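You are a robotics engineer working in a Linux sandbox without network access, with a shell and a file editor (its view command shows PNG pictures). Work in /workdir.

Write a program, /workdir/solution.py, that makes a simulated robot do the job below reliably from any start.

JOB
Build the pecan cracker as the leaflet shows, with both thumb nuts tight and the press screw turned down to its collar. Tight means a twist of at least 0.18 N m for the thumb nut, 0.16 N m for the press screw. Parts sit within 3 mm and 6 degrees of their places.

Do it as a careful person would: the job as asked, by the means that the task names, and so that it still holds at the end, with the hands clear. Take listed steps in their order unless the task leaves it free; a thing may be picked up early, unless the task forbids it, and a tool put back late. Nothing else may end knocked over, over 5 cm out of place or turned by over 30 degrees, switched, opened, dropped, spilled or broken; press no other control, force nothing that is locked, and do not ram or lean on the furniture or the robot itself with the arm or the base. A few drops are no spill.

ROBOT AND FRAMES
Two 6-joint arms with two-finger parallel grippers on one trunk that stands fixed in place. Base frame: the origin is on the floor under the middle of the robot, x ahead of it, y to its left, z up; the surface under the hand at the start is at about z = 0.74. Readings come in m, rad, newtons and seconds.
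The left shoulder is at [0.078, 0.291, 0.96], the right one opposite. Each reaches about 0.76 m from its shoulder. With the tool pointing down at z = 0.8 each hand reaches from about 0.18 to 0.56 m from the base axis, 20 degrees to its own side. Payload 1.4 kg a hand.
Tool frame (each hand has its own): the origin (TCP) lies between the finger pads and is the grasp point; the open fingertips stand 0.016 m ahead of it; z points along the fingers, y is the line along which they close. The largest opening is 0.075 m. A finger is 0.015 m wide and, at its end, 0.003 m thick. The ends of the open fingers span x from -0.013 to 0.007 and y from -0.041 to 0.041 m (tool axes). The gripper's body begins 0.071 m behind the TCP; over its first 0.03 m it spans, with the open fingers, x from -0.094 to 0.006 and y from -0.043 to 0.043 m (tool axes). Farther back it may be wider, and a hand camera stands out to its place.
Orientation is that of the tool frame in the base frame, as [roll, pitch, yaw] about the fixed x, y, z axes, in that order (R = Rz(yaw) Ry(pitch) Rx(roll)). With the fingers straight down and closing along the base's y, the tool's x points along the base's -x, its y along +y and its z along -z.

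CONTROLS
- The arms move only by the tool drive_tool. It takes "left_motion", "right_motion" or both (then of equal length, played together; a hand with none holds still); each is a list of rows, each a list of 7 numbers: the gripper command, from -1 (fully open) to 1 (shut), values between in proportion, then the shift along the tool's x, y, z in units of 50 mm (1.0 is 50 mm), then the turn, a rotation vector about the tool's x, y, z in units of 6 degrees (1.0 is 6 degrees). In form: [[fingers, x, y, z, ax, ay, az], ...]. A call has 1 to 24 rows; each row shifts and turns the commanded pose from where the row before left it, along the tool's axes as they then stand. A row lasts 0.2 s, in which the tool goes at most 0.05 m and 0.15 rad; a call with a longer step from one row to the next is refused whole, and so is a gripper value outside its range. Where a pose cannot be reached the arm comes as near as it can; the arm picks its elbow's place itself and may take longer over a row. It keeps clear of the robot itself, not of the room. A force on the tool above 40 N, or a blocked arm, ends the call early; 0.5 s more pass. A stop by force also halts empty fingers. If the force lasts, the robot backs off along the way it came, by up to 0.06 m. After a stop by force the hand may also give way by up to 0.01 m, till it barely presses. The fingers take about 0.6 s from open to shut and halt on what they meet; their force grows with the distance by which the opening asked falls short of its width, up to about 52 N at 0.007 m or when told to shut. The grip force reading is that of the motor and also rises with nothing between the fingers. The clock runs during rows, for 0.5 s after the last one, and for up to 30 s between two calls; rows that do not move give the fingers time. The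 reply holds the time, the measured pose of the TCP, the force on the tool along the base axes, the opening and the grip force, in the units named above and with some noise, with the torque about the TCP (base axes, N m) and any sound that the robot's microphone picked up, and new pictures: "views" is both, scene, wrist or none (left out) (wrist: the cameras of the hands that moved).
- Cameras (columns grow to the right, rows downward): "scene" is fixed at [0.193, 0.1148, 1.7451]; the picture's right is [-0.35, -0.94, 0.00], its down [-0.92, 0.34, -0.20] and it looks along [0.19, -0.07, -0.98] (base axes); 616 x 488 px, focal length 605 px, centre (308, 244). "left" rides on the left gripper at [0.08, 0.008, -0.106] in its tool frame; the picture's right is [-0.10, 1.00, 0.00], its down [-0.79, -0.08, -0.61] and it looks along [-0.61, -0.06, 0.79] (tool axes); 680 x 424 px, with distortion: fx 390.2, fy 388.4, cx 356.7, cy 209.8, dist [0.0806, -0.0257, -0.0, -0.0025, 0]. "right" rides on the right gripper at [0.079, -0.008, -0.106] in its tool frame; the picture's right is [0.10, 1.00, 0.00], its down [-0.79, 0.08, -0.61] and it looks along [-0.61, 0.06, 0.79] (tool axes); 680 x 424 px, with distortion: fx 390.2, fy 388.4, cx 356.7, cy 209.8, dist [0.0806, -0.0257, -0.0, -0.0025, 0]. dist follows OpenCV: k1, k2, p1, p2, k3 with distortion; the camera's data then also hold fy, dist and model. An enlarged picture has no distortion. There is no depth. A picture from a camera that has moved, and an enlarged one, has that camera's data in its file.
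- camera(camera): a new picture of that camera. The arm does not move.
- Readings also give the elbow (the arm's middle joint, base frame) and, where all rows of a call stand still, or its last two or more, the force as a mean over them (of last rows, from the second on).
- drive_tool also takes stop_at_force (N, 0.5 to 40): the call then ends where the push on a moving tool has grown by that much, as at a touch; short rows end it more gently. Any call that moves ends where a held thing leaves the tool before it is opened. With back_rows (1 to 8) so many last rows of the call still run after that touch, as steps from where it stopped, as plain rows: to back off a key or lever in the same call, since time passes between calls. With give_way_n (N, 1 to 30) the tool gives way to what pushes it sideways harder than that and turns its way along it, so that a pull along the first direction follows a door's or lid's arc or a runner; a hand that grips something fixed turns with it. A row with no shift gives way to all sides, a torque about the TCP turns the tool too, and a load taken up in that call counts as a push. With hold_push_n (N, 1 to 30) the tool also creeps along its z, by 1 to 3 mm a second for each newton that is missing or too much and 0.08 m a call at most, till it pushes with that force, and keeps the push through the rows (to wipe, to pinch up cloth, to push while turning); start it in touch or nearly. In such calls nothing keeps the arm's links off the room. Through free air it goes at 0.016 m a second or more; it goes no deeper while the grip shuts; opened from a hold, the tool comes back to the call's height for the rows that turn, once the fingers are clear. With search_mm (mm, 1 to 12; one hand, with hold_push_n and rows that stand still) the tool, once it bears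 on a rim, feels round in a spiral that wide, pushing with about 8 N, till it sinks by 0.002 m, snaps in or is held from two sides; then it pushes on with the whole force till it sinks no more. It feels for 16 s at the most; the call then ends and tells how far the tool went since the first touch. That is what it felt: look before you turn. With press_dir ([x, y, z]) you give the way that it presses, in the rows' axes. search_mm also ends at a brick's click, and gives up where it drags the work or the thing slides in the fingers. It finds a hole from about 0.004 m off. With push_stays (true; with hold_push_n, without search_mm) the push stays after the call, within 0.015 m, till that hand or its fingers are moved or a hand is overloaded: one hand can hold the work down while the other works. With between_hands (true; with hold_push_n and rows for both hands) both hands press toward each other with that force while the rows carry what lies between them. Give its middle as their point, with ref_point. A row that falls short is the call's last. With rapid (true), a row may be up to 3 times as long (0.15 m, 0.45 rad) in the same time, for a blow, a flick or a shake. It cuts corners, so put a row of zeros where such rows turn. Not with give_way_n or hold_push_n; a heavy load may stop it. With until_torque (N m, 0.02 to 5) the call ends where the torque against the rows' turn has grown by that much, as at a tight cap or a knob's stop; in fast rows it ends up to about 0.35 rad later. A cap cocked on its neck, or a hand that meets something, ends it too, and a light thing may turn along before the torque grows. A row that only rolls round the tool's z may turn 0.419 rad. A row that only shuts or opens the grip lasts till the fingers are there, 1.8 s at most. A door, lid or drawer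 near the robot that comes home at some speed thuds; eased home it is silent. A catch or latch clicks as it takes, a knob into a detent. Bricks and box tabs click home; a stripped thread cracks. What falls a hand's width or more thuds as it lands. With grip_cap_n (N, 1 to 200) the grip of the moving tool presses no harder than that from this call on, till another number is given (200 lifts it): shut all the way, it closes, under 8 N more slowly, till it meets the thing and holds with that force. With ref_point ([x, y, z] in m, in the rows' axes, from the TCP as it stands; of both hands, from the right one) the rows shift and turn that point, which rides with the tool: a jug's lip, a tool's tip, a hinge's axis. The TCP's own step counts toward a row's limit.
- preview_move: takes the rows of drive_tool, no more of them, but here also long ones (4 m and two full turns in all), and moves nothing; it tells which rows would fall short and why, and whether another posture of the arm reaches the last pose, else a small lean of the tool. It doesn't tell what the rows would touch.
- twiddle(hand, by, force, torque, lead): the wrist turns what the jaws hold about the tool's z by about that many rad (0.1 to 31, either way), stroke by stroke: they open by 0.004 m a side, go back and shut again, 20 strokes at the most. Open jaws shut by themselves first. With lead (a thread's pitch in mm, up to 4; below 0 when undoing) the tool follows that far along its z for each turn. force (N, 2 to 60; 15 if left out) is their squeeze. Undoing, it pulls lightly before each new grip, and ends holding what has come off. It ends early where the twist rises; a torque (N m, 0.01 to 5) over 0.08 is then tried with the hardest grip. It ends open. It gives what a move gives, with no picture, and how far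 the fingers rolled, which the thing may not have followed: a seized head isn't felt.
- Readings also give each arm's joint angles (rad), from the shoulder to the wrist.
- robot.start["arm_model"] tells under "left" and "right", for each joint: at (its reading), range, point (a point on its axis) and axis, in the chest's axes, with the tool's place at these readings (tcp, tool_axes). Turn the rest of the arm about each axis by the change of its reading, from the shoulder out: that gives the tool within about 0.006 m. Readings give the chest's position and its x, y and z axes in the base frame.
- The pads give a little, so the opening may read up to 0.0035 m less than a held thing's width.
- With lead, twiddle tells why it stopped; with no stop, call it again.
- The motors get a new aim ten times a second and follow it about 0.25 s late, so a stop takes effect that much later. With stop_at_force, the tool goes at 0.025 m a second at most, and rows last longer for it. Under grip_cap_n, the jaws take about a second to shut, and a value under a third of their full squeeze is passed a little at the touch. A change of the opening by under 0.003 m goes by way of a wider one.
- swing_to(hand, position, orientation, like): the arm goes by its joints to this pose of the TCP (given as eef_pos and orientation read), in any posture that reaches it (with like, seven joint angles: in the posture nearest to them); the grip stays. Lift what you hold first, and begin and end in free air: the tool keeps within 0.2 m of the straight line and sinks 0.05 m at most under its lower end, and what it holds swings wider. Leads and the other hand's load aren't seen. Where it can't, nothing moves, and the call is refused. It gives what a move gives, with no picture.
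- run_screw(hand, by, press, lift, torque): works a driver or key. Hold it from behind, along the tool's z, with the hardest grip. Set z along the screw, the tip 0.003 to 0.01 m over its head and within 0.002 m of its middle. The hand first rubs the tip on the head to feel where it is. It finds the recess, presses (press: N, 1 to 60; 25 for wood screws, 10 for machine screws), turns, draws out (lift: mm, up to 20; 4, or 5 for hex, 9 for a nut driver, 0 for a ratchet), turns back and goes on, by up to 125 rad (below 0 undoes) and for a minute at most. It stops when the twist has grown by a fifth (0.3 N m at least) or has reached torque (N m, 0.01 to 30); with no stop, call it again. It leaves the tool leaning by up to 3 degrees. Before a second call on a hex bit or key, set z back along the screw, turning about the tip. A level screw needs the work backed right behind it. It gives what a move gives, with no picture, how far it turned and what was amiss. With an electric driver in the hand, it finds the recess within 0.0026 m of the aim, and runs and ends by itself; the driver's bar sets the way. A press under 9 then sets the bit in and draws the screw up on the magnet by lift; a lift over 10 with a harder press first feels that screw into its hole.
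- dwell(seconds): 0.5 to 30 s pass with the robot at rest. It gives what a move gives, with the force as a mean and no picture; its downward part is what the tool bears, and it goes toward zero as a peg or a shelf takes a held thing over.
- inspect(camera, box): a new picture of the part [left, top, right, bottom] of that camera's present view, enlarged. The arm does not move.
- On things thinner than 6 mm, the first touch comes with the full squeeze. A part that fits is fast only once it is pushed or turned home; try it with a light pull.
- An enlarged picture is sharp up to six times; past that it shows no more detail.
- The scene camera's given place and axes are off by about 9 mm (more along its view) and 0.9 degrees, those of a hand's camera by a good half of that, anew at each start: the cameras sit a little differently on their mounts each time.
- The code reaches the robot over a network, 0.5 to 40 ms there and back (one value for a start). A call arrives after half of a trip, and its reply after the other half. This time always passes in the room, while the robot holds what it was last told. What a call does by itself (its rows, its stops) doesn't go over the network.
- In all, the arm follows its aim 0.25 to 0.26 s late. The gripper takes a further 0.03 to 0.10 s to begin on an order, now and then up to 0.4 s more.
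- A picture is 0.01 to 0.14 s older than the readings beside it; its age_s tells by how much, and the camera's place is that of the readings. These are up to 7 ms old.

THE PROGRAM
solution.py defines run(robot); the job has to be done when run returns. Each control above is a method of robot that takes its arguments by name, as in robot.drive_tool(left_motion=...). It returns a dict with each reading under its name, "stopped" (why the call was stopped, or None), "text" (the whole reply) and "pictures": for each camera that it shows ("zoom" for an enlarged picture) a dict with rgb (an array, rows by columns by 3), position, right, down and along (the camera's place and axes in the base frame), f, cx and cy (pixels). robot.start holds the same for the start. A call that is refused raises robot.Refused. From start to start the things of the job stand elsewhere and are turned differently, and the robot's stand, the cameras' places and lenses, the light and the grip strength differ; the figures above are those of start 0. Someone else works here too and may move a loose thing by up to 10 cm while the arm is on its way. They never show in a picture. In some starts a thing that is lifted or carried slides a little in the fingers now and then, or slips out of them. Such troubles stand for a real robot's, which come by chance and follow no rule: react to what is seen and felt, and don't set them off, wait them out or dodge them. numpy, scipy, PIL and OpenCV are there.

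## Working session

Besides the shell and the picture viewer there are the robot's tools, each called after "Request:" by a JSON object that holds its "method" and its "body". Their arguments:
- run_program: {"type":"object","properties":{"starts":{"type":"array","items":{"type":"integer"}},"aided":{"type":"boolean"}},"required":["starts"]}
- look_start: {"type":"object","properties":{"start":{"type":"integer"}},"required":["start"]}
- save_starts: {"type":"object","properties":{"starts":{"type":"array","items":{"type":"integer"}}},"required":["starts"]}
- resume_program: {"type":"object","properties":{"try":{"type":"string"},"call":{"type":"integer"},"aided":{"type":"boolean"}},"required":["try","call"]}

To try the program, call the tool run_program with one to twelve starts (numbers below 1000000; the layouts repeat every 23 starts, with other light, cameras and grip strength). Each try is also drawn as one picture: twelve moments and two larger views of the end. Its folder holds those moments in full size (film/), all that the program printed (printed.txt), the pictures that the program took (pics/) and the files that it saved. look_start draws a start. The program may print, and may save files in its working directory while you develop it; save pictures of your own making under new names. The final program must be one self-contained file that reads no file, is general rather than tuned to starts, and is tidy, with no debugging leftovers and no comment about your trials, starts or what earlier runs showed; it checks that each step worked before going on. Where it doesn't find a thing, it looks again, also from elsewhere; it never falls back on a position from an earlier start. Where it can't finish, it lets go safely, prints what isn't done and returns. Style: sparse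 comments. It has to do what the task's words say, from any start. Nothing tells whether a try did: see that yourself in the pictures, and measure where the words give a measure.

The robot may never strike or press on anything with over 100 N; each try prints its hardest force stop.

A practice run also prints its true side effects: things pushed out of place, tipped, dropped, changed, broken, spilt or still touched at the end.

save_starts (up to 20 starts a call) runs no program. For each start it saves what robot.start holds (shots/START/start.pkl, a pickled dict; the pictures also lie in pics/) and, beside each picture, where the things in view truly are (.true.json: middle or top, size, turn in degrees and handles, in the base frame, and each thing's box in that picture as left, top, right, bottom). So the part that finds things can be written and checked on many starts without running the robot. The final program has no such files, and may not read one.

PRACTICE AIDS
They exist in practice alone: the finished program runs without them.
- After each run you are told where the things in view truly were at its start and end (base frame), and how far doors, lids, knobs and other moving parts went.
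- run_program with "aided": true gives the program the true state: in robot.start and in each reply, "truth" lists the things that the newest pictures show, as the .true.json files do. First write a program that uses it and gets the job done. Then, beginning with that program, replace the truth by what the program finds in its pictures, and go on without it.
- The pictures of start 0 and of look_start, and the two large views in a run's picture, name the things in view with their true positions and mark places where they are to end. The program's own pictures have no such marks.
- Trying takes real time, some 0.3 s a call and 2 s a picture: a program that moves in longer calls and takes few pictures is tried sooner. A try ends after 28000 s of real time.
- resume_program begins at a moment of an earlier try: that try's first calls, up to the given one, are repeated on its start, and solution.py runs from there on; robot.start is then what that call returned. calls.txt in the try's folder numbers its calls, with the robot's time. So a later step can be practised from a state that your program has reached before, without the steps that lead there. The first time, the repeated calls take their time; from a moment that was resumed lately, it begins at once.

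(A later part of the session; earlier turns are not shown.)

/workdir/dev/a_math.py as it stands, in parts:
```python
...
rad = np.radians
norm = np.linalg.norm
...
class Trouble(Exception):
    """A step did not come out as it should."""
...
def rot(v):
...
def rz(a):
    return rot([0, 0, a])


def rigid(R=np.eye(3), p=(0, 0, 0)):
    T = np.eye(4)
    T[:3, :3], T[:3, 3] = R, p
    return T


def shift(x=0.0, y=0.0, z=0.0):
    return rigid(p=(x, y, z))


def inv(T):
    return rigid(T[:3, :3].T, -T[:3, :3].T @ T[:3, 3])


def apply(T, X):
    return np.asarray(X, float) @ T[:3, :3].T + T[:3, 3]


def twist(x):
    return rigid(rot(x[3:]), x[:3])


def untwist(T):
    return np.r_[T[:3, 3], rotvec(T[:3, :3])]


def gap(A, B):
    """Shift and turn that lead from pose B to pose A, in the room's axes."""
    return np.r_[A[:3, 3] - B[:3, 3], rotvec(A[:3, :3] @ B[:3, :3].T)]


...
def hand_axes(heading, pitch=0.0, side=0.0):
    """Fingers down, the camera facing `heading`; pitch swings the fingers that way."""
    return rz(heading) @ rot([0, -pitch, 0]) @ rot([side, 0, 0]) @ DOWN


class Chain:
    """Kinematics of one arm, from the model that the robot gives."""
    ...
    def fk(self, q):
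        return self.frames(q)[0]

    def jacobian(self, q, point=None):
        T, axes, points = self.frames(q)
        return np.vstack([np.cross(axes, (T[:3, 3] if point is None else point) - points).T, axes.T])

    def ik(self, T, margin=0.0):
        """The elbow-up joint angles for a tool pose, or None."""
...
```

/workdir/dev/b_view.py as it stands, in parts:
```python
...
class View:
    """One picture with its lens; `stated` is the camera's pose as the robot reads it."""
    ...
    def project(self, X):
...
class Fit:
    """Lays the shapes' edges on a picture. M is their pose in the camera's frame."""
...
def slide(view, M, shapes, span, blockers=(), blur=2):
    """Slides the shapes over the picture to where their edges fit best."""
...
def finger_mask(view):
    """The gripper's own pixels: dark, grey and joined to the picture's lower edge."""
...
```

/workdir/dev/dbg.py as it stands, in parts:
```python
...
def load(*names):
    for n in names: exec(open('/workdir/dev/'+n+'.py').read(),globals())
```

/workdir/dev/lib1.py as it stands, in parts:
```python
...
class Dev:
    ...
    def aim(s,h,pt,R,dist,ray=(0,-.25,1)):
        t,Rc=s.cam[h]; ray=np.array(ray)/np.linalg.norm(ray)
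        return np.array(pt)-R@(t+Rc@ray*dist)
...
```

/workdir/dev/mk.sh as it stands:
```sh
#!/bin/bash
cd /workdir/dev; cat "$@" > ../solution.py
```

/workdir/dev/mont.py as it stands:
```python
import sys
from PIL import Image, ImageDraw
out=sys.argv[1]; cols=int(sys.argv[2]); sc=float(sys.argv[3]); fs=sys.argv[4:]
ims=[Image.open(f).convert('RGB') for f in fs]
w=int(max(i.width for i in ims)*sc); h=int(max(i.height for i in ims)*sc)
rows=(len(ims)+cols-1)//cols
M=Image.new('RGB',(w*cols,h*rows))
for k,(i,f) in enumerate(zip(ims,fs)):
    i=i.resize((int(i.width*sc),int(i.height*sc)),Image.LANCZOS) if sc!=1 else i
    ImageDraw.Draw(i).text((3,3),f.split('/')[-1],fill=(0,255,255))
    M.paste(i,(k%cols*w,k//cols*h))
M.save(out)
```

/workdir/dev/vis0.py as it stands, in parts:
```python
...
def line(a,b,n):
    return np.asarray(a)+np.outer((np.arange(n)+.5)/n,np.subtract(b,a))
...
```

View /tmp/a.png

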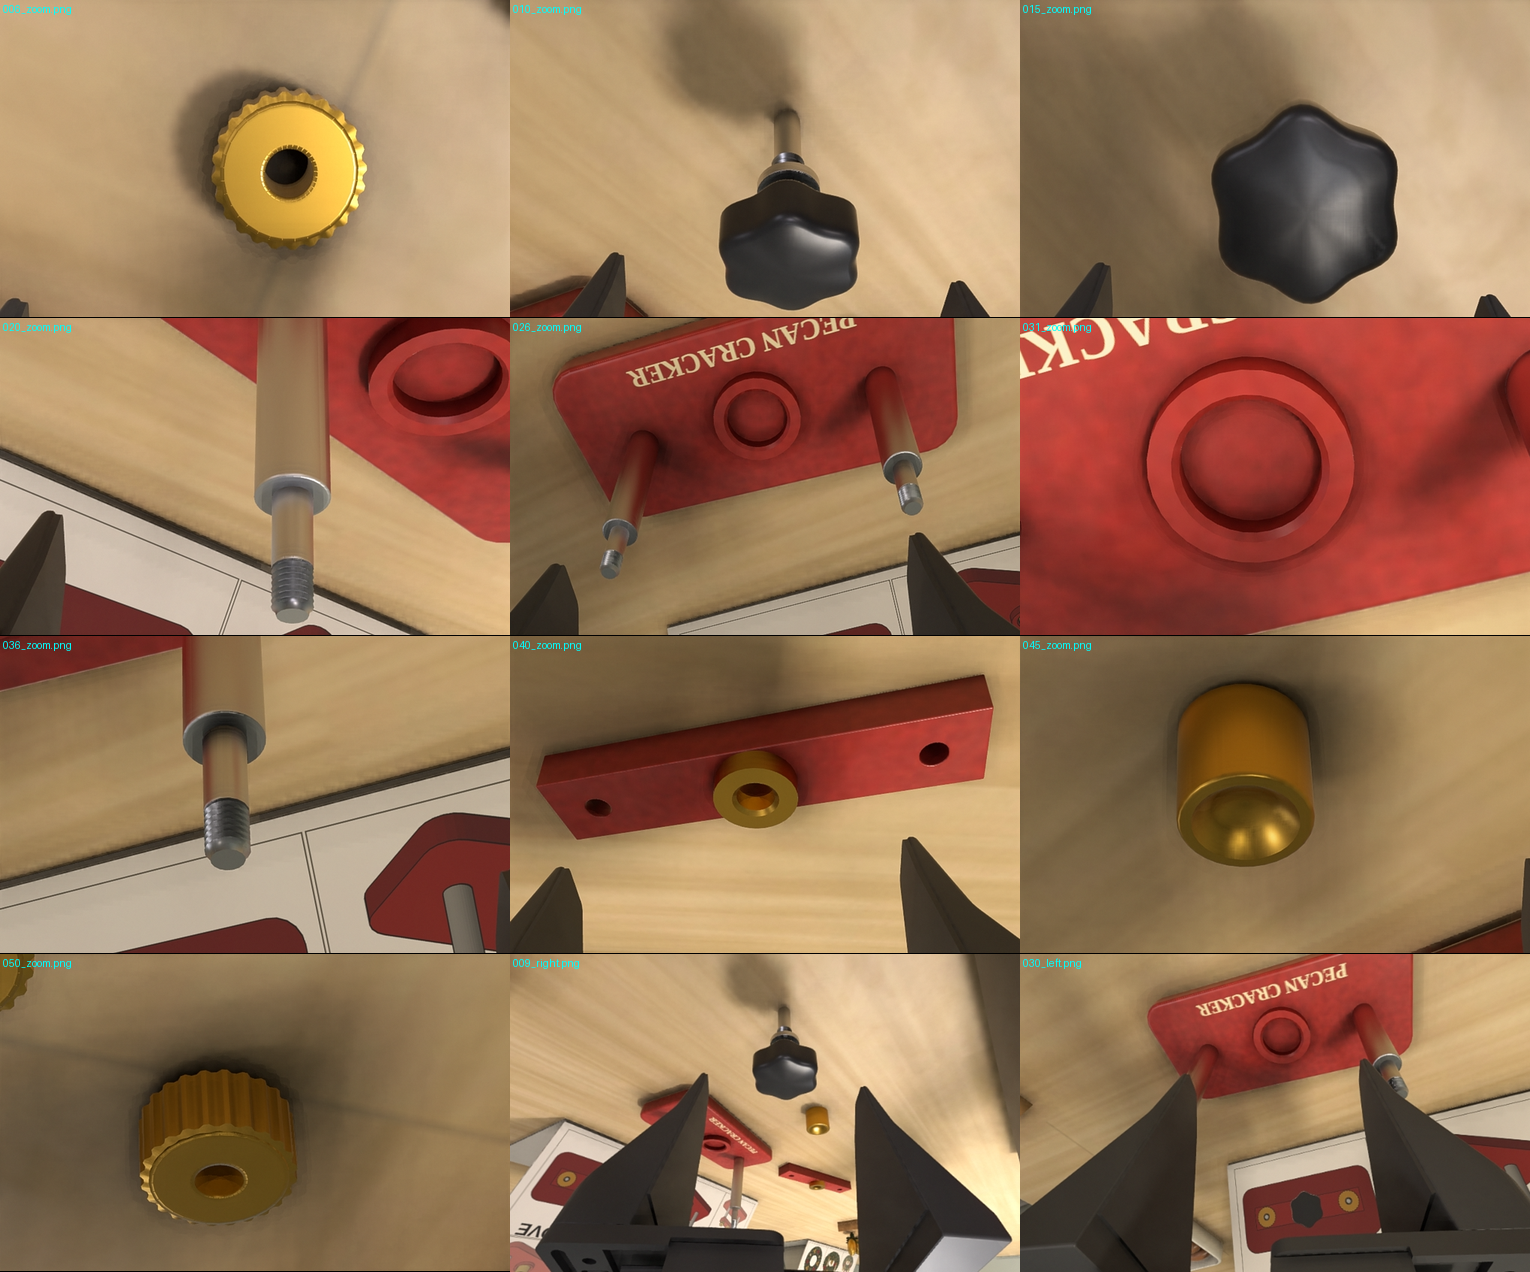

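```bash
cd /workdir/dev; cat e5.py; cat t9.py | head -60; sed -n 1,30p ../runs/008_start3/calls.txt | cut -c1-200; python3 - <<'E'
import pickle
s=pickle.load(open('/workdir/shots/0/start.pkl','rb'))
print([k for k in s]); print(s['text'][:1500]); 
for h in ('left',): print({k:(v if k!='rgb' else v.shape) for k,v in s['pictures'][h].items()}); print(s['arm_model'][h])
E
```

```text
def run(robot):
    D=Dev(robot); rad=np.radians; h='left'; C=D.C[h]; out=[]; rng=np.random.default_rng(0)
    f=rad([.42,1.5,.8,.68,.68,.68]); bias=rad([0,.35,.1,0,0,0])
    try:
        D.go('right',[0.2,-0.45,0.97],DOWN)
        p=np.array([.36,.05,.90]); R=tilted(-.7,0)
        D.go(h,p,R,still=3); q0=C.ik(p,R,joints(D.r,h))[0]
        def meas(): return qmeas(C,D.r,h)
        def path(qs,still=0):
            rows=[]
            for q in qs:
                a=C.fk(q); rows+=D.rows(*D.cmd[h],*a,-1,v=.045,w=.14); D.cmd[h]=a
            D.call('drive_tool',left_motion=(rows+[[-1,0,0,0,0,0,0]]*still))
        for k in range(280):
            mode=k%4; q=meas(); dq=rad(rng.uniform(-.8,.8,6))-.25*(q-q0); dq*=rng.random(6)<.65
            s=np.sign(dq); g=q+dq+s*f-bias; mid=q+dq-bias
            if mode==0: path([g],1)
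            if mode==1: path([g+.35*s*f,g],1)
            if mode==2: path([g,g,g,g,mid])
            if mode==3: path([q-bias+.7*s*f]+[g+.3*s*f*(-1)**i for i in range(4)]+[g-.3*s*f])
            out.append((mode,np.degrees(dq),np.degrees(meas()-q)))
        D.show(h,'before')
        D.swing(h,*D.cmd[h]); D.show(h,'swing')
        def anchor(tag):
            p,R=pose(D.r,h); qa=meas(); D.cmd[h]=(p,R); m=[]
            for sg in (1,-1):
                path([qa+sg*rad(3)*np.array([1,1,-1,1,1,1])*a for a in (.3,.6,1)],2); m.append(meas())
            path([qa])
            print(tag,'anchor - measured',np.round(np.degrees((m[0]+m[1])/2-qa-bias),2))
        D.swing(h,p,R); anchor('after swing')
        D.swing(h,p,R); D.go(h,p+[.02,0,0],R); anchor('after plain')
    finally: save(); pickle.dump(out,open('out.pkl','wb'))
exec(open('lib0.py').read()); exec(open('lib1.py').read()); from plot import *
L=pickle.load(open('../runs/007_start3/log.pkl','rb'))[:290]; h='left'
C=Chain(L[0][2]['arm_model'][h],np.array([0,0,.96]))
Q=np.array([qmeas(C,l[2],h) for l in L]); Qc=np.array([C.ik(*l[4][h],joints(l[2],h))[0] for l in L])
W=np.array([np.r_[l[2][h+'_contact_force'],l[2][h+'_torque']] for l in L])
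tau=np.array([C.jac(q).T@w for q,w in zip(Q,W)]); E=Q-Qc
for j in range(6):
    a=np.polyfit(E[:,j],tau[:,j],1); print(j,a,np.std(tau[:,j]-np.polyval(a,E[:,j])))
grid([panel([(np.degrees(E[:,j]),tau[:,j],0)],f'j{j}',400,260) for j in range(6)],3)
print('linear regression W ~ E (per deg)')
A=np.c_[np.degrees(E),np.ones(len(E))]; B=np.linalg.lstsq(A,W,rcond=None)[0]; print(B.T,(W-A@B).std(0))
J=C.jac(Q.mean(0)); print('J^T B per rad'); print(np.round(J.T@B[:6].T*57.3,1))
print(np.round(np.linalg.inv(J.T)*np.array([80,80,80,10,10,10])/57.3,3))
print(np.round(np.linalg.pinv(J[:3].T)*np.array([80,80,80,10,10,10])/57.3,3))
1 3.2 s drive_tool
2 5.5 s drive_tool
3 6.5 s drive_tool
4 7.6 s drive_tool
5 9.2 s drive_tool
6 10.9 s drive_tool
7 11.8 s drive_tool
8 13.0 s drive_tool
9 14.7 s drive_tool
10 16.4 s drive_tool
11 17.4 s drive_tool
12 18.5 s drive_tool
13 20.1 s drive_tool
14 21.8 s drive_tool
15 22.8 s drive_tool
16 23.9 s drive_tool
17 25.4 s drive_tool
18 27.2 s drive_tool
19 28.1 s drive_tool
20 29.2 s drive_tool
21 30.8 s drive_tool
22 32.5 s drive_tool
23 33.5 s drive_tool
24 34.6 s drive_tool
25 36.1 s drive_tool
26 37.9 s drive_tool
27 38.8 s drive_tool
28 40.0 s drive_tool
29 41.5 s drive_tool
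30 43.3 s drive_tool
['stopped', 'text', 'clock', 'left_eef_pos', 'left_orientation', 'left_contact_force', 'left_torque', 'left_gripper_width', 'left_gripper_force', 'left_joint angles', 'left_elbow', 'right_eef_pos', 'right_orientation', 'right_contact_force', 'right_torque', 'right_gripper_width', 'right_gripper_force', 'right_joint angles', 'right_elbow', 'chest position', 'chest axes', 'pictures', 'arm_model']
clock: 0.0
left_eef_pos: [0.292, 0.1656, 0.995]
left_orientation: [3.133, 0.009, 3.128]
left_contact_force: [-0.2, 0.4, 0.6]
left_torque: [0.03, 0.0, 0.01]
left_gripper_width: 0.075
left_gripper_force: 0.1
left_joint angles: [0.461, 0.129, 0.0, 1.627, 1.382, 1.583, 0.449]
left_elbow: [0.1095, 0.2743, 1.2216]
right_eef_pos: [0.2685, -0.0546, 0.9628]
right_orientation: [-3.131, 0.012, -3.127]
right_contact_force: [-1.0, -0.5, -0.2]
right_torque: [-0.01, -0.03, 0.0]
right_gripper_width: 0.0748
right_gripper_force: 0.0
right_joint angles: [0.78, 0.309, 0.0, 1.534, 1.299, 1.587, 0.764]
right_elbow: [0.1311, -0.2315, 1.2115]
chest position: [-0.0001, 0.0001, 0.9602]
chest axes: [[1.0, 0.0, 0.0], [0.0, 1.0, 0.0], [0.0, 0.0, 1.0]]
{'position': array([0.2117, 0.1729, 1.1006]), 'right': array([0.111 , 0.9938, 0.01  ]), 'down': array([ 0.7816, -0.0934,  0.6167]), 'along': array([ 0.6138, -0.0607, -0.7872]), 'f': 390.2, 'cx': 356.7, 'cy': 209.8, 'fy': 388.4, 'dist': array([ 0.0806, -0.0257, -0.    , -0.0025,  0.    ]), 'model': 'radial', 'age_s': 0.074, 'rgb': (424, 680, 3)}
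{'at': [0.46147, 0.1295, 0.0, 1.6263, 1.38143, 1.58266, 0.44803], 'range': [[-2.58309, 3.01942], [-1.53589, 2.05949], [0.0, 0.0], [0.03491, 3.05433], [-1.53589, 1.53589], [0.03491, 3.10669], [-2.05949, 2.05949]], 'point': [[0.06, 0.3, -0.0409], [0.0779, 0.2911, 0.0], [0.0779, 0.2911, 0.0], [0.1084, 0.2759, 0.2618], [0.3339, 0.1637, 0.2757], [0.3696, 0.146, 0.2019], [0.3345, 0.1639, 0.1664]], 'axis': [[0.0, 0.0, -1.0], [0.4453, 0.8954, 0.0], [0.0, 0.0, 0.0], [0.4453, 0.8954, 0.0], [0.4453, 0.8954, 0.0], [0.8954, -0.4453, 0.0044], [-0.0092, -0.0087, 0.9999]], 'slides': [False, False, False, False, False, False, False], 'tcp': [0.2918, 0.1657, 0.035], 'tool_axes': [[-0.9999, 0.0135, -0.0091], [0.0134, 0.9999, 0.0088], [0.0092, 0.0087, -0.9999]]}
```

```bash
cd /workdir/dev; cat t12.py; echo ------; cat t13.py; echo -----; cat t14.py; echo ----; cat t4.py; echo; cat t6.py; cat e3.py
```

```text
exec(open('a_math.py').read()); import pickle,time
np.set_printoptions(precision=4,suppress=True)
d=pickle.load(open('../shots/0/start.pkl','rb')); rng=np.random.default_rng(0)
for h in ('left','right'):
    C=Chain(d['arm_model'][h],shift(0,0,.96)); bad=0; t=time.time(); n=0
    for k in range(400):
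        q=np.array([rng.uniform(-1,1.3),rng.uniform(-.3,1.3),rng.uniform(.4,2.4),rng.uniform(0,1.5),rng.uniform(1.1,2),rng.uniform(-2,2)])
        T=C.fk(q)
        if T[2,2]>-.6: continue
        n+=1; q2=C.ik(T)
        if q2 is None or np.abs(q2-q).max()>2e-3: bad+=1; print(q,q2)
    print(h,bad,n,(time.time()-t)/n)
    print([ (a,C.frames([0,.5,a,1,1.57,0])[2][3]-C.points[1]) for a in (.1,.24,.4)])
    print([np.linalg.norm(C.frames([0,.5,a,1,1.57,0])[2][3]-C.frames([0,.5,a,1,1.57,0])[2][1]) for a in (.1,.24,.3,.4,.6)])
    T,ax,pt=C.frames([0,.5,1.5,1,np.pi/2,0]); print(apply(inv(T),pt[3:]))
    print(np.abs([gap(C.fk(C.ik(T)),T) for T in [rigid(hand_axes(a),[.3,0,.8]) for a in (-1,0,1)]]).max(0)*1e3)
------
from lib0 import *; from plot import *; import glob
o=pickle.load(open(sorted(glob.glob('../runs/*/out.pkl'))[-1],'rb')); ims=[]
for m in range(4):
    A=np.array([x[1] for x in o if x[0]==m]); B=np.array([x[2] for x in o if x[0]==m])
    print(m,'err moving',[round(np.std((B-A)[A[:,j]!=0,j]),2) for j in range(6)],'short',[round(np.mean(((A-B)*np.sign(A))[A[:,j]!=0,j]),2) for j in range(6)],'idle',[round(np.std(B[A[:,j]==0,j]),2) for j in range(6)])
    ims+=[panel([(A[:,j],B[:,j],0),([-1,1],[-1,1])],f'm{m} j{j}',300,220) for j in range(6)]
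grid(ims,6)
-----
for n in ('a_math','b_view','dbg'): exec(open(n+'.py').read())
from plot import *
L=pickle.load(open('../runs/004_start0/log.pkl','rb'))
P=lambda x,y,a: rigid(rz(rad(a)),[x,y,.74])
ims=[]
for i,sh,B in ((5,Nut,P(.29,-.171,0)),(42,Nut,P(.29,-.171,0)),(9,Screw,P(.28,-.006,147)),(13,Screw,P(.28,-.006,147)),(34,Bridge,P(.448,.326,106)),(38,Cup,P(.337,.141,0))):
    v0=View(list(L[i-1][3].values())[0]); v0.hidden=finger_mask(v0); v=View(L[i][3]['zoom']); S=[(sh,np.eye(4))]
    M=inv(v0.stated)@B; M,sc=slide(v0,M,S,50)
    f=Fit(v0,M,S,[.01,.01,.01,.03,.03,.1]); f=Fit(v,f.M,S,[.01,.01,.01,.03,.03,.1],(6,4,3,3)); print(sc,f.score,gap(v0.stated@f.M,B))
    ims.append(overlay(v,f))
grid(ims,3)
----
exec(open('lib0.py').read()); exec(open('vis0.py').read())
import sys

data=[]
for run,B in (('005_start9',rigid(rz(np.radians(-64)),[.413,-.032,.74])),('005_start3',rigid(rz(np.radians(-49)),[.376,-.011,.74]))):
    L=pickle.load(open(f'../runs/{run}/log.pkl','rb'))
    for i,(n,kw,r,p,c) in enumerate(L):
        for h in ('left','right'):
            if i and h in p:
                v=View(p[h]); v.hidden=finger_mask(v)
                M=inv(v.T)@B; M,sc=best_shift(v,M,base_edges(inv(M)[:3,3],fine=False),50)
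                M,info=fit(v,M,base_edges); v.img=None
                data.append(dict(run=run,i=i,h=h,v=v,M=M,info=info,B=B,r=r,cmd=c[h]))
print(np.round([d['info']['score'] for d in data],2))
names=['L','W','rc','h','rp','zs','rs','rt','ro','ri','zr','hp']
for rep in range(4):
    A=np.zeros((len(names),)*2); b=np.zeros(len(names))
    for d in data[::2]:
        v=d['v']; v.img=v.rgb.astype(np.float32); M,info=fit(v,d['M'],base_edges,(3,2)); v.img=None; d['M']=M; d['info']=info
        if info['score']<.75: continue
        eye=inv(M)[:3,3]; E=base_edges(eye); u,n,t,ok=in_image(v,M,E)
        if len(u)!=len(info['u']): continue
        Js=[]
        for k in names:
            g=dict(G); g[k]+=1e-7; E2=base_edges(eye,g)
            if len(E2.X)!=len(E.X): break
            Js.append(np.sum((v.project(apply(M,E2.X))-u)*n,1)/1e-7)
        else:
            Js=np.array(Js).T; Jp=np.stack([np.sum((v.project(apply(M@twist(e),E.X))-u)*n,1)/1e-5 for e in np.eye(6)*1e-5],1)
            w=np.sqrt(info['w'])[:,None]; Js*=w; Jp*=w; r=info['r']*w[:,0]
            Js-=Jp@np.linalg.lstsq(Jp,Js,rcond=None)[0]; A+=Js.T@Js; b+=Js.T@r
    x=np.linalg.solve(A+1e4*np.eye(len(names)),b)
    for k,e in zip(names,x): G[k]+=e
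    print({k:round(float(G[k])*1e3,2) for k in names},np.mean([d['info']['score'] for d in data[::2]]))
print(np.sqrt(np.diag(np.linalg.inv(A)))*1e3)
for d in data:
    v=d['v']; v.img=v.rgb.astype(np.float32); d['M'],d['info']=fit(v,d['M'],base_edges,(5,3,2,2)); v.img=None
print(np.round([d['info']['score'] for d in data],2))
pickle.dump([dict(run=d['run'],i=d['i'],h=d['h'],M=d['M'],T=d['v'].T,H=d['info']['H'],score=d['info']['score'],B=d['B'],r=d['r'],cmd=d['cmd']) for d in data],open('cal.pkl','wb'))
ims=[overlay(d['v'],d['info'],1)[:260,100:600] for d in data[::10][:16]]
cv2.imwrite('/tmp/a.png',np.vstack([np.hstack(ims[i*4:i*4+4]) for i in range(4)])[...,::-1])

exec(open('lib0.py').read()); exec(open('vis0.py').read())
D=pickle.load(open('cal.pkl','rb'))
def grav(C,q):
    p,R,ax,pt=C.fk(q,True)
    coms=[None,(pt[1]+pt[2])/2,(pt[2]+pt[3])/2,pt[4],pt[5],p+R@[-.044,0,-.1]]; m=[0,1.3,1.0,.4,.35,.7]
    return np.array([sum(m[k]*ax[i]@np.cross(coms[k]-pt[i],[0,0,-9.8]) for k in range(max(i,1),6)) for i in range(6)])
for run in ('005_start9','005_start3'):
  L=pickle.load(open(f'../runs/{run}/log.pkl','rb'))
  for h in ('left','right'):
    C=Chain(L[0][2]['arm_model'][h],np.array([0,0,.96]))
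    Q=np.array([C.ik(*pose(l[2],h),joints(l[2],h))[0] for l in L])
    ds=[d for d in D if d['run']==run and d['h']==h and d['score']>.78]
    X0=inv(rigid(*pose(ds[0]['r'],h)[::-1]))@ds[0]['T']
    for d in ds:
        T=d['T']@inv(X0); d['q']=C.ik(T[:3,3],T[:3,:3],joints(d['r'],h))[0]; d['g']=grav(C,d['q']); d['Lh']=np.linalg.cholesky(d['H']).T
    def play(b):
        s=Q[0].copy(); out=[]
        for q in Q: s=np.clip(s,q-b,q+b); out.append(s-q)
        return np.array(out)
    def res(x,mode,raw=False):
        out=[]; P=play(np.abs(x[21:27])) if 'b' in mode else None
        for d in ds:
            q=d['q']+x[:6]
            if 'g' in mode: q=q+x[15:21]*d['g']
            if 'b' in mode: q=q+P[d['i']]
            p,R=C.fk(q); Tc=rigid(R,p)@X0@twist(x[6:12]); B=d['B']@twist(np.r_[x[12:14],0,0,0,x[14]])
            if raw:
                Tt=B@inv(d['M'])@inv(X0@twist(x[6:12])); out.append(np.r_[(Tt[:3,3]-p)*1e3,np.degrees(logr(Tt[:3,:3]@R.T))]); continue
            e=untwist(inv(d['M'])@inv(Tc)@B); e[:3]+=np.cross(e[3:],[0,0,.1])
            out.append(e/[.0005,.0005,.0005,.004,.004,.004])
        if raw: return np.array(out)
        return np.r_[np.ravel(out),x[:6]/.05,x[6:9]/.006,x[9:12]/.01,x[12:14]/.0004,x[14]/.006,x[15:21]/.02,x[21:27]/.02]
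    print(run,h,len(ds))
    for mode in ('','g','b','gb'):
        x0=np.zeros(27); x0[21:]=.003
        s=least_squares(res,x0,args=(mode,),loss='soft_l1',x_scale=.001,max_nfev=15); x=s.x
        print('  ',mode,round(s.cost),'rms',np.round(res(x,mode,True).std(0),2),'off',np.round(np.degrees(x[:6]),1),'cam',np.round(x[6:9]*1e3,1),np.round(np.degrees(x[9:12]),1))
    print('      flex',np.round(np.degrees(x[15:21]),2),'play',np.round(np.degrees(np.abs(x[21:])),2),'g',np.round(np.mean([d['g'] for d in ds],0),2))
def run(robot):
    D=Dev(robot); rad=np.radians
    rng=np.random.default_rng(1)
    try:
        D.go('left',[0.2,0.45,0.97],DOWN); D.go('right',[0.2,-0.45,0.97],DOWN,views='scene')
        b=[t for t in D.r['truth'] if t['name']=='cracker base'][0]; B=np.array(b['centre'])
        for h,sy in (('left',.3),('right',-.3)):
            az0=np.arctan2(B[1]-sy,B[0]-.06); n=0
            D.go(h,[.06+.3*np.cos(az0),sy+.3*np.sin(az0),.96],tilted(az0,0))
            for k in range(600):
                R=tilted(az0+rng.uniform(-1.3,1.3),rng.uniform(-.15,.25))@rotv([rng.uniform(-.2,.2),0,0])
                p=D.aim(h,B+[0,0,-.02],R,rng.uniform(.23,.33),(rng.uniform(-.1,.1),rng.uniform(-.3,-.2),1))
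                if p[2]<.9 or not D.reach(h,p,R): continue
                D.go(h,p,R,still=3,views='wrist'); n+=1
                if n%4==0:
                    for d in ([.02,0,0],[-.02,0,0],[0,.02,0],[0,-.02,0],[0,0,.02]):
                        D.go(h,p+d,R); D.go(h,p,R,still=3,views='wrist')
                    for d in ([0,0,.15],[0,0,-.15]):
                        D.go(h,p,R@rotv(d)); D.go(h,p,R,still=3,views='wrist')
                if n>=13: break
            print(h,n)
            for g in (-.5,0,.5,1,-1):
                D.grip[h]=g; D.go(h,*D.cmd[h],still=5,views='wrist'); D.show(h)
            D.go(h,D.cmd[h][0]*[1,1,0]+[0,0,.94],D.cmd[h][1]); D.go(h,[0.2,sy*1.5,0.97],DOWN)
    finally: save()
```

```bash
cd /workdir/dev; cat > c_arm.py <<'E'

# ---------------------------------------------------------------- what the pictures have told

class Belief:
    """A Kalman filter for the errors of joints and camera mounts, and for the base's place."""
    FIRST = {'left': 0, 'right': 24, 'scene': 48}
    BASE, TABLE = slice(54, 57), 57
    PLAY = rad([0.14, 0.04, 0.0, 0.0, 0.08, 0.06])
    SLACK = rad([0.07, 0.05, 0.05, 0.06, 0.06, 0.05])

    def __init__(self):
        arm = np.r_[[0.006] * 3, rad([0.7] * 3), rad([0.8, 0.8, 1.0, 2, 2, 3]), self.SLACK, self.SLACK]
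        self.P = np.diag(np.r_[arm, arm, 0.009, 0.009, 0.015, rad([0.9] * 3), 1, 1, 1, 0.002] ** 2)
        self.x = np.zeros(len(self.P))
        self.x[self.TABLE] = 0.74

    def part(self, camera, k, x=None):
        """Block k of a camera's errors: mount, joint offsets, gear play, passing slack."""
        first = self.FIRST[camera] + 6 * k
        return (self.x if x is None else x)[first:first + 6]

    @property
    def table(self):
        return self.x[self.TABLE]

    def base(self, x=None):
        x = self.x if x is None else x
        bx, by, yaw = x[self.BASE]
        return rigid(rz(yaw), (bx, by, x[self.TABLE]))

    def loosen_base(self, by):
        self.P[self.BASE, self.BASE] += np.diag(np.square([by, by, by / 0.08]))

    def fade_slack(self, side, moved):
        first = self.FIRST[side] + 18
        at, keep = slice(first, first + 6), np.exp(-np.abs(moved) / rad(1.0))
        self.x[at] *= keep
        self.P[at] *= keep[:, None]
        self.P[:, at] *= keep
        self.P[at, at] += np.diag((1 - keep ** 2) * self.SLACK ** 2)

    def slopes(self, f, x):
        y = f(x)
        return y, np.stack([(f(x + 1e-6 * e) - y) / 1e-6 for e in np.eye(len(x))], 1)

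    def spread(self, f):
        H = self.slopes(f, self.x)[1]
        return H @ self.P @ H.T

    def learn(self, residual, noise, gate=np.inf):
        """Takes in one observation, unless it is too surprising."""
        x = self.x
        for _ in range(3):
            r, H = self.slopes(residual, x)
            r += H @ (self.x - x)
            S = H @ self.P @ H.T + noise
            K = np.linalg.solve(S, H @ self.P).T
            x, before = self.x - K @ r, x
            if np.abs(x - before).max() < 0.003:
                break
        self.surprise = r @ np.linalg.solve(S, r)
        if self.surprise > gate:
            return False
        A = np.eye(len(x)) - K @ H
        self.x, self.P = x, A @ self.P @ A.T + K @ noise @ K.T
        return True


# ---------------------------------------------------------------- the arms

class Arm:
    """One arm, steered by its true poses. It keeps track of the pose that the robot was told."""
    OPENING = 0.075
    SCATTER = rad([0.12, 0.2, 0.3, 0.23, 0.12, 0.14])
    SUBSETS = [np.flatnonzero([k >> j & 1 for j in range(6)]) for k in range(1, 64)]

    def __init__(self, rig, side):
        self.rig, self.side, self.belief = rig, side, rig.belief
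        start = rig.reading
        self.chain = Chain(start['arm_model'][side], rigid(np.array(start['chest axes']).T, start['chest position']))
        self.shoulder = self.chain.points[0, :2]
        self.q, self.flank, self.grip = self.joints(), np.zeros(6), -1.0
        self.aim = self.chain.fk(self.q)
        self.mount = inv(self.aim) @ View(rig.first_picture(side)).stated
        friction, sag = rad([0.42, 1.5, 0.8, 0.68, 0.68, 0.68]), rad([0, 0.35, 0.1, 0, 0, 0])
        self.lead = np.array([-friction - sag, friction - sag])

    def read(self, name):
        return self.rig.reading[f'{self.side}_{name}']

    @property
    def width(self):
        return self.read('gripper_width')

    def joints(self):
        """The joint readings, refined by the finer reading of the tool's place."""
        q = np.array(self.read('joint angles'))[Chain.JOINTS]
        T = rigid(Rotation.from_euler('xyz', self.read('orientation')).as_matrix(), self.read('eef_pos'))
        w = 1 / np.array([5e-5] * 3 + [4e-4] * 3)
        A = np.vstack([self.chain.jacobian(q) * w[:, None], np.eye(6) / 6e-4])
        return q + np.linalg.lstsq(A, np.r_[gap(T, self.chain.fk(q)) * w, np.zeros(6)], rcond=None)[0]

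    def update(self):
        q = self.joints()
        moved = np.where(np.abs(q - self.q) > rad(0.04), q - self.q, 0)
        self.q, self.flank = q, np.clip(self.flank + moved / rad(0.12), -1, 1)
        self.belief.fade_slack(self.side, moved)

    def true_joints(self, x=None):
        offset, play, slack = (self.belief.part(self.side, k, x) for k in (1, 2, 3))
        return self.q + offset - (Belief.PLAY + play) * self.flank + slack

    def pose(self, x=None):
        return self.chain.fk(self.true_joints(x))

    def lens(self, x=None):
        """The camera's pose in the tool's frame."""
        return self.mount @ twist(self.belief.part(self.side, 0, x))

    def camera(self, x=None):
        return self.pose(x) @ self.lens(x)

    def solve(self, T, margin=0.05):
        """The joint readings at which the tool is truly at T, or None."""
        q = self.chain.ik(T)
        if q is None:
            return None
        q = q - self.belief.part(self.side, 1)
        low, high = self.chain.limits.T
        return q if np.all((q > low + margin) & (q < high - margin)) and q[2] > 0.4 + margin else None

    def send(self, aims, grips=None, **options):
        """Plays joint aims, one row each where the step allows it."""
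        rows, poses, T = [], [], self.aim
        for q, grip in zip(aims, grips or [self.grip] * len(aims)):
            whole = untwist(inv(T) @ self.chain.fk(q))
            n = math.ceil(max(norm(whole[:3]) / 0.049, norm(whole[3:]) / 0.148, 1e-6))
            for k in range(n):
                step = np.r_[rot(-whole[3:] * k / n) @ whole[:3], whole[3:]] / n
                T = T @ twist(step)
                rows.append([float(v) for v in (grip, *step[:3] / 0.05, *step[3:] / rad(6))])
                poses.append(T)
        for i in range(0, len(rows), 24):
            reply = self.rig.call('drive_tool', **{f'{self.side}_motion': rows[i:i + 24]}, **options)
            self.aim, self.grip = poses[i:i + 24][-1], rows[i:i + 24][-1][0]
            if reply['stopped']:
                self.anchor()
                raise Trouble(f"the {self.side} arm was stopped: {reply['stopped']}")

    def anchor(self):
        """Tells the robot a known pose: the one at which the arm stands."""
        self.aim = self.chain.fk(self.q + self.lead.mean(0))
        self.rig.call('swing_to', hand=self.side, position=self.aim[:3, 3].tolist(),
                      orientation=Rotation.from_matrix(self.aim[:3, :3]).as_euler('xyz').tolist())

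    def ahead(self, way):
        """What to add to the joints' aims so that they move in the given ways against friction."""
        return self.lead.mean(0) + way * (self.lead[1] - self.lead[0]) / 2

    def follow(self, path, extra=0.0):
        """Runs along joint positions, leading each joint by its friction."""
        aims, behind, band = [], self.q, rad(0.15)
        for q in path:
            behind = np.clip(behind, q - band, q + band)
            way = (q - behind) / band
            if not aims:
                aims.append(self.q + self.ahead(0.7 * way) + extra)
            aims.append(q + self.ahead(way) + extra)
        self.send(aims + aims[-1:])

    def trace(self, poses, extra=0.0):
        path = [self.solve(T, 0.01) for T in poses]
        if any(q is None for q in path):
            raise Trouble(f'the way is out of reach of the {self.side} arm')
        self.follow(path, extra)

    def glide(self, goal, step=0.02, start=None, extra=0.0):
        """Moves the tool in a straight line."""
        start = self.pose() if start is None else start
        way = gap(goal, start)
        n = math.ceil(max(norm(way[:3]) / step, norm(way[3:]) / min(0.12, 8 * step), 1))
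        self.trace([rigid(rot(way[3:] * s) @ start[:3, :3], start[:3, 3] + way[:3] * s)
                    for s in np.arange(1, n + 1) / n], extra)

    def swing(self, q):
        """Moves by the joints."""
        n = math.ceil(max(np.abs(q - self.q).max() / 0.1, 1))
        self.follow([self.q + (q - self.q) * (1 - math.cos(np.pi * s)) / 2 for s in np.arange(1, n + 4) / (n + 3)])

    def nudge(self, change):
        """A small step of some joints; the aim shakes so that they do not stick."""
        way, q = np.sign(change), self.q
        self.send([q + self.ahead(0.7 * way)] + [q + change + self.ahead(k * way) for k in (1.3, 0.7, 1.3, 0.7, 0.7)])
        short = q + change - self.q
        for j in np.flatnonzero(way):
            self.lead[int(way[j] > 0), j] += 0.4 * np.clip(short[j], -rad(0.5), rad(0.5))

    def settle(self, goal, point=(0, 0, 0), slack=(0.0005, 0.001, 0.012, 0.012), tries=8):
        """Brings a point of the tool to its place, within a slack across, in height, in tilt and in turn."""
        across, height, tilt, turn = slack
        for left in range(tries, -1, -1):
            here = self.pose() @ shift(*point)
            J = self.chain.jacobian(self.true_joints(), here[:3, 3])
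            W = np.eye(6)
            W[:2, 2] = -J[:2, 1] / J[2, 1]
            W /= np.array([across, across, height, tilt, tilt, turn])[:, None]
            miss, J = W @ gap(goal @ shift(*point), here), W @ J
            if norm(miss) < 1.2 or not left:
                return norm(miss)
            options = []
            for joints in self.SUBSETS:
                change = np.zeros(6)
                change[joints] = np.linalg.lstsq(J[:, joints], miss, rcond=None)[0]
                scatter = np.sum((J * self.SCATTER)[:, joints] ** 2)
                options.append((np.sum((miss - J @ change) ** 2) + 0.35 * scatter, change))
            change = min(options, key=lambda o: o[0])[1]
            taken_up = (Belief.PLAY + self.belief.part(self.side, 2)) * (np.sign(change) - self.flank)
            self.nudge(np.where(change != 0, change + taken_up, 0))

    def fingers(self, width, rows=3):
        self.grip = float(np.clip(1 - 2 * width / self.OPENING, -1, 1))
        self.rig.call('drive_tool', **{f'{self.side}_motion': [[self.grip] + [0.0] * 6] * rows})

    def view(self):
        view = View(self.rig.call('camera', camera=self.side)['pictures'][self.side])
        view.hidden = finger_mask(view)
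        return view


class Rig:
    def __init__(self, robot):
        self.robot, self.reading, self.belief = robot, dict(robot.start), Belief()
        self.arms = {}
        self.arms = {side: Arm(self, side) for side in ('left', 'right')}

    def call(self, name, **arguments):
        reply = getattr(self.robot, name)(**arguments)
        self.reading.update(reply)
        for arm in self.arms.values():
            arm.update()
        return reply

    def first_picture(self, camera):
        return self.robot.start['pictures'].get(camera) or self.call('camera', camera=camera)['pictures'][camera]
E
cat > x_dev.py <<'E'

# ---- development helpers
import pickle, time
np.set_printoptions(precision=2, suppress=True, linewidth=200)
LOG = []
_call = Rig.call
def _logged(self, name, **kw):
    reply = _call(self, name, **kw)
    LOG.append(dict(name=name, kw=kw, r={k: v for k, v in self.reading.items() if k not in ('pictures', 'arm_model')}, pics=reply.get('pictures', {}),
                    x=self.belief.x.copy(), arms={s: dict(q=a.q.copy(), flank=a.flank.copy(), aim=a.aim.copy(), mount=a.mount, cam=a.camera(), pose=a.pose(), lead=a.lead.copy()) for s, a in self.arms.items()}))
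    return reply
Rig.call = _logged
def save():
    pickle.dump(LOG, open('log.pkl', 'wb'))
def truth(rig, name, k=0):
    ts = [t for t in rig.reading['truth'] if t['name'] == name]
    return ts[k] if len(ts) > k else None
def tpose(t, h):
    return rigid(rz(rad(t['yaw'])), np.array(t['centre']) - [0, 0, h / 2])
def mm(v):
    v = np.asarray(v)
    return np.r_[v[:3] * 1e3, np.degrees(v[3:])]
def lag(arm):
    return np.degrees(arm.chain.ik(arm.aim) - arm.q)
def say(arm, tag=''):
    print(len(LOG), tag, 'p', arm.pose()[:3, 3] * 1e3, 'lag', lag(arm), 'F', arm.read('contact_force'), 'T', arm.read('torque'), 'w', arm.width, arm.read('gripper_force'))
E
cat > e6.py <<'E'

def sight(rig, arm, shapes=((Base, np.eye(4)),), view=None):
    b = rig.belief
    view = view or arm.view()
    M = inv(arm.camera()) @ b.base()
    C = b.spread(lambda x: untwist(inv(M) @ inv(arm.camera(x)) @ b.base(x)))
    sd = np.sqrt(np.diag(C))
    reaches = (4, 3, 2, 2)
    if sd[:3].max() > 0.002:
        M, _ = slide(view, M, shapes, 50)
        reaches = (10, 6, 4, 3, 2, 2)
    fit = Fit(view, M, shapes, [.01, .01, .01, .05, .05, .05], reaches)
    e = mm(untwist(inv(inv(arm.camera()) @ b.base()) @ fit.M))
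    ok = False
    if fit.score > 0.65:
        noise = np.linalg.inv(fit.info + np.eye(6) * 100) + np.diag([1e-4] * 3 + [5e-4] * 3) ** 2
        ok = b.learn(lambda x: untwist(inv(fit.M) @ inv(arm.camera(x)) @ b.base(x)), noise, 60)
    print(len(LOG), 'sight', arm.side, round(fit.score, 2), fit.seen, e, ok, round(getattr(b, 'surprise', 0), 1))
    return view


def looking(arm, point, R, distance, ray=(0, -0.25, 1)):
    L = arm.lens()
    return rigid(R, point - R @ apply(L, np.array(ray) / norm(ray) * distance))


def calibrate(rig, arm):
    B = rig.belief.base()[:3, 3]
    az = math.atan2(*(B[:2] - arm.shoulder)[::-1])
    for turn, pitch, side, d in ((0, .1, 0, .30), (-1.1, .1, .15, .28), (-.5, -.1, -.2, .30), (.5, .25, .2, .27), (1.1, 0, -.15, .29), (0, -.1, 0, .26), (.3, .2, 0, .33)):
        T = looking(arm, B + [0, 0, .04], hand_axes(az + turn, pitch, side), d)
        q = arm.solve(T)
        if q is None or T[2, 3] < .895:
            print('skip', T[:3, 3]); continue
        arm.swing(q)
        sight(rig, arm)
    b = rig.belief
    print('mount', mm(b.part(arm.side, 0)), 'off', np.degrees(b.part(arm.side, 1)), 'play', np.degrees(b.part(arm.side, 2) + b.PLAY), 'base', b.x[b.BASE] * [1e3, 1e3, 57.3], b.table * 1e3)


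def park(arm):
    s = 1 if arm.side == 'left' else -1
    arm.swing(arm.solve(rigid(hand_axes(s * .8), [.22, s * .47, .95])))


def run(robot):
    rig = Rig(robot); L, R = rig.arms['left'], rig.arms['right']; b = rig.belief
    try:
        for a in (L, R):
            a.anchor(); park(a)
        rig.call('camera', camera='scene')
        t = truth(rig, 'cracker base'); print(t)
        b.x[b.BASE] = t['centre'][0], t['centre'][1], rad(t['yaw']); b.P[b.BASE, b.BASE] = np.diag([3e-4, 3e-4, .005]) ** 2
        for a in (L, R):
            calibrate(rig, a)
            if a is L:
                for k in range(6):
                    G0 = rigid(hand_axes(-.6 + .1 * k), [.33 + .005 * k, .05, .89]); n = len(LOG)
                    a.glide(G0); r = a.settle(G0)
                    print('settle', len(LOG) - n, round(r, 2), mm(gap(G0, a.pose())))
                    sight(rig, a)
                print(np.degrees(a.lead))
            park(a)
        # fingers of the left hand seen by the right camera
        P = np.array([.36, .03, .92])
        for k, (head, w) in enumerate(((0, .075), (0, .028), (-.8, .028), (-1.57, .028), (-1.57, 0), (-2.2, .028))):
            L.swing(L.solve(rigid(hand_axes(head), P))); L.fingers(w)
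            if k == 0:
                T = looking(R, P + [0, 0, .015], hand_axes(1.3, .6), .27, (0, -.3, 1)); print(T[:3, 3])
                R.swing(R.solve(T))
            v = R.view()
            u = v.project(apply(inv(R.camera()), P + [0, 0, .02]))
            rig.call('inspect', camera='right', box=[int(max(0, u[0] - 130)), int(max(0, u[1] - 81)), int(u[0] + 130), int(u[1] + 81)])
    finally:
        save()
E
./mk.sh a_math.py b_view.py c_arm.py x_dev.py e6.py
```

```text
(no output)
```

Request:
{"method": "run_program", "body": {"starts": [3], "aided": true}}

```text
start 3: the program ran to its end; ended at 136 s after 80 calls; force stops 0; side effects: none; picture: runs/009_start3/film.png
truly, at the start (base frame, m): cracker base middle [0.376, -0.011, 0.798], turned -49.0 degrees; anvil cup middle [0.201, 0.083, 0.753], turned 128.0 degrees; cracker bridge middle [0.443, 0.168, 0.752], turned -139.0 degrees; thumb nut middle [0.526, -0.187, 0.748], turned -115.0 degrees; thumb nut middle [0.205, -0.056, 0.748], turned 88.0 degrees; press screw middle [0.217, -0.194, 0.777], turned 120.0 degrees; oak block middle [0.405, -0.24, 0.76], turned -90.0 degrees; cracker leaflet middle [0.639, 0.132, 0.873], turned -87.0 degrees
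truly, at the end (base frame, m): cracker base middle [0.376, -0.011, 0.798], turned -49.0 degrees; anvil cup middle [0.201, 0.083, 0.753], turned 128.0 degrees; cracker bridge middle [0.443, 0.168, 0.752], turned -139.0 degrees; thumb nut middle [0.526, -0.187, 0.748], turned -115.0 degrees; thumb nut middle [0.205, -0.056, 0.748], turned 88.0 degrees; press screw middle [0.217, -0.194, 0.777], turned 120.0 degrees; cracker leaflet middle [0.639, 0.132, 0.873], turned -87.0 degrees; oak block middle [0.405, -0.24, 0.76], turned -90.0 degrees
{'name': 'cracker base', 'centre': [0.376, -0.011, 0.798], 'size': [0.19, 0.088, 0.117], 'yaw': -49.0, 'tilt': 0, 'foot_top_z': [0.74, 0.857]}
7 sight left 0.89 305 [-1.23  8.39 -8.81 -0.16  1.94  1.98] True 5.5
9 sight left 0.89 302 [-0.95 -0.04 -0.65 -0.83  0.2  -0.16] True 7.0
skip [0.41 0.02 0.95]
11 sight left 0.89 283 [ 2.88  3.71  1.68 -0.09 -0.49 -0.17] True 9.9
13 sight left 0.93 284 [-0.09 -3.47 -0.65 -0.37  0.32  0.04] True 12.4
skip [ 0.38 -0.01  0.9 ]
15 sight left 0.9 288 [ 0.23 -0.01 -1.67 -0.09 -0.13 -0.06] True 4.8
mount [ -2.17   0.1  -12.34   0.19  -0.08   0.06] off [ 0.79 -1.4   1.91 -2.5  -0.02 -1.42] play [ 0.08 -0.01  0.03  0.01  0.1   0.06] base [376.2  -11.1  -49.38] 741.8566059185465
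settle 4 0.87 [-0.19 -0.03 -0.73  0.14  0.21  0.03]
20 sight left 0.92 313 [-0.53  0.19 -0.02  0.04  0.21  0.08] True 2.3
settle 3 0.96 [-0.11 -0.   -0.8   0.19 -0.08  0.27]
24 sight left 0.89 297 [-0.7  -0.25  0.14  0.07  0.24 -0.04] True 3.7
settle 3 0.8 [-0.08 -0.03 -0.53  0.4   0.02  0.01]
28 sight left 0.92 266 [-0.25 -0.13  0.01  0.    0.16 -0.  ] True 1.7
settle 3 1.14 [-0.42  0.39 -0.18 -0.02  0.22  0.02]
32 sight left 0.93 241 [ 0.65 -0.52  0.24  0.12  0.04 -0.07] True 4.9
settle 2 1.15 [ 0.05  0.04 -0.83  0.48  0.01 -0.09]
35 sight left 0.96 243 [-0.3  -0.3   0.05 -0.08  0.16  0.05] True 1.7
settle 4 0.93 [ 0.34 -0.18 -0.07 -0.23 -0.02 -0.22]
40 sight left 0.94 272 [-0.36 -0.56  0.22 -0.05  0.21  0.03] True 3.5
[[-0.42 -1.85 -0.9  -0.6  -0.69 -0.58]
 [ 0.42  1.24  0.7   0.59  0.67  0.54]]
43 sight right 0.94 285 [-0.78 -0.54 -1.48  1.16 -0.1   2.03] True 2.7
45 sight right 0.9 280 [-1.88 -1.34 -0.64 -0.15  0.16 -0.12] True 0.7
skip [0.34 0.01 0.95]
47 sight right 0.85 284 [-2.43 -0.87 -0.53 -0.16  0.35  0.12] True 4.3
49 sight right 0.95 285 [-1.45  1.21  1.69  0.17 -0.18  0.04] True 6.9
skip [ 0.37 -0.03  0.91]
51 sight right 0.87 305 [-0.04 -0.13 -0.33  0.01  0.31  0.03] True 5.0
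mount [1.07 7.63 2.66 0.33 0.1  0.11] off [-0.36  0.18 -0.13  0.73  0.26  1.54] play [ 0.15  0.05 -0.03  0.03  0.04  0.07] base [376.29 -11.16 -49.57] 741.0131038877711
[ 0.34 -0.07  1.04]
```

```bash
cd /workdir/runs/009_start3/pics; ls; python3 ../../../dev/mont.py /tmp/a.png 3 0.75 *zoom.png
```

```text
000_left.json
000_left.png
000_right.json
000_right.png
000_scene.json
000_scene.png
006_scene.json
006_scene.png
008_left.json
008_left.png
011_left.json
011_left.png
014_left.json
014_left.png
016_left.json
016_left.png
019_left.json
019_left.png
025_left.json
025_left.png
030_left.json
030_left.png
034_left.json
034_left.png
039_left.json
039_left.png
043_left.json
043_left.png
049_left.json
049_left.png
053_right.json
053_right.png
055_right.json
055_right.png
058_right.json
058_right.png
060_right.json
060_right.png
063_right.json
063_right.png
072_right.json
072_right.png
073_zoom.json
073_zoom.png
076_right.json
076_right.png
077_zoom.json
077_zoom.png
081_right.json
081_right.png
082_zoom.json
082_zoom.png
086_right.json
086_right.png
087_zoom.json
087_zoom.png
092_right.json
092_right.png
093_zoom.json
093_zoom.png
098_right.json
098_right.png
099_zoom.json
099_zoom.png
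```

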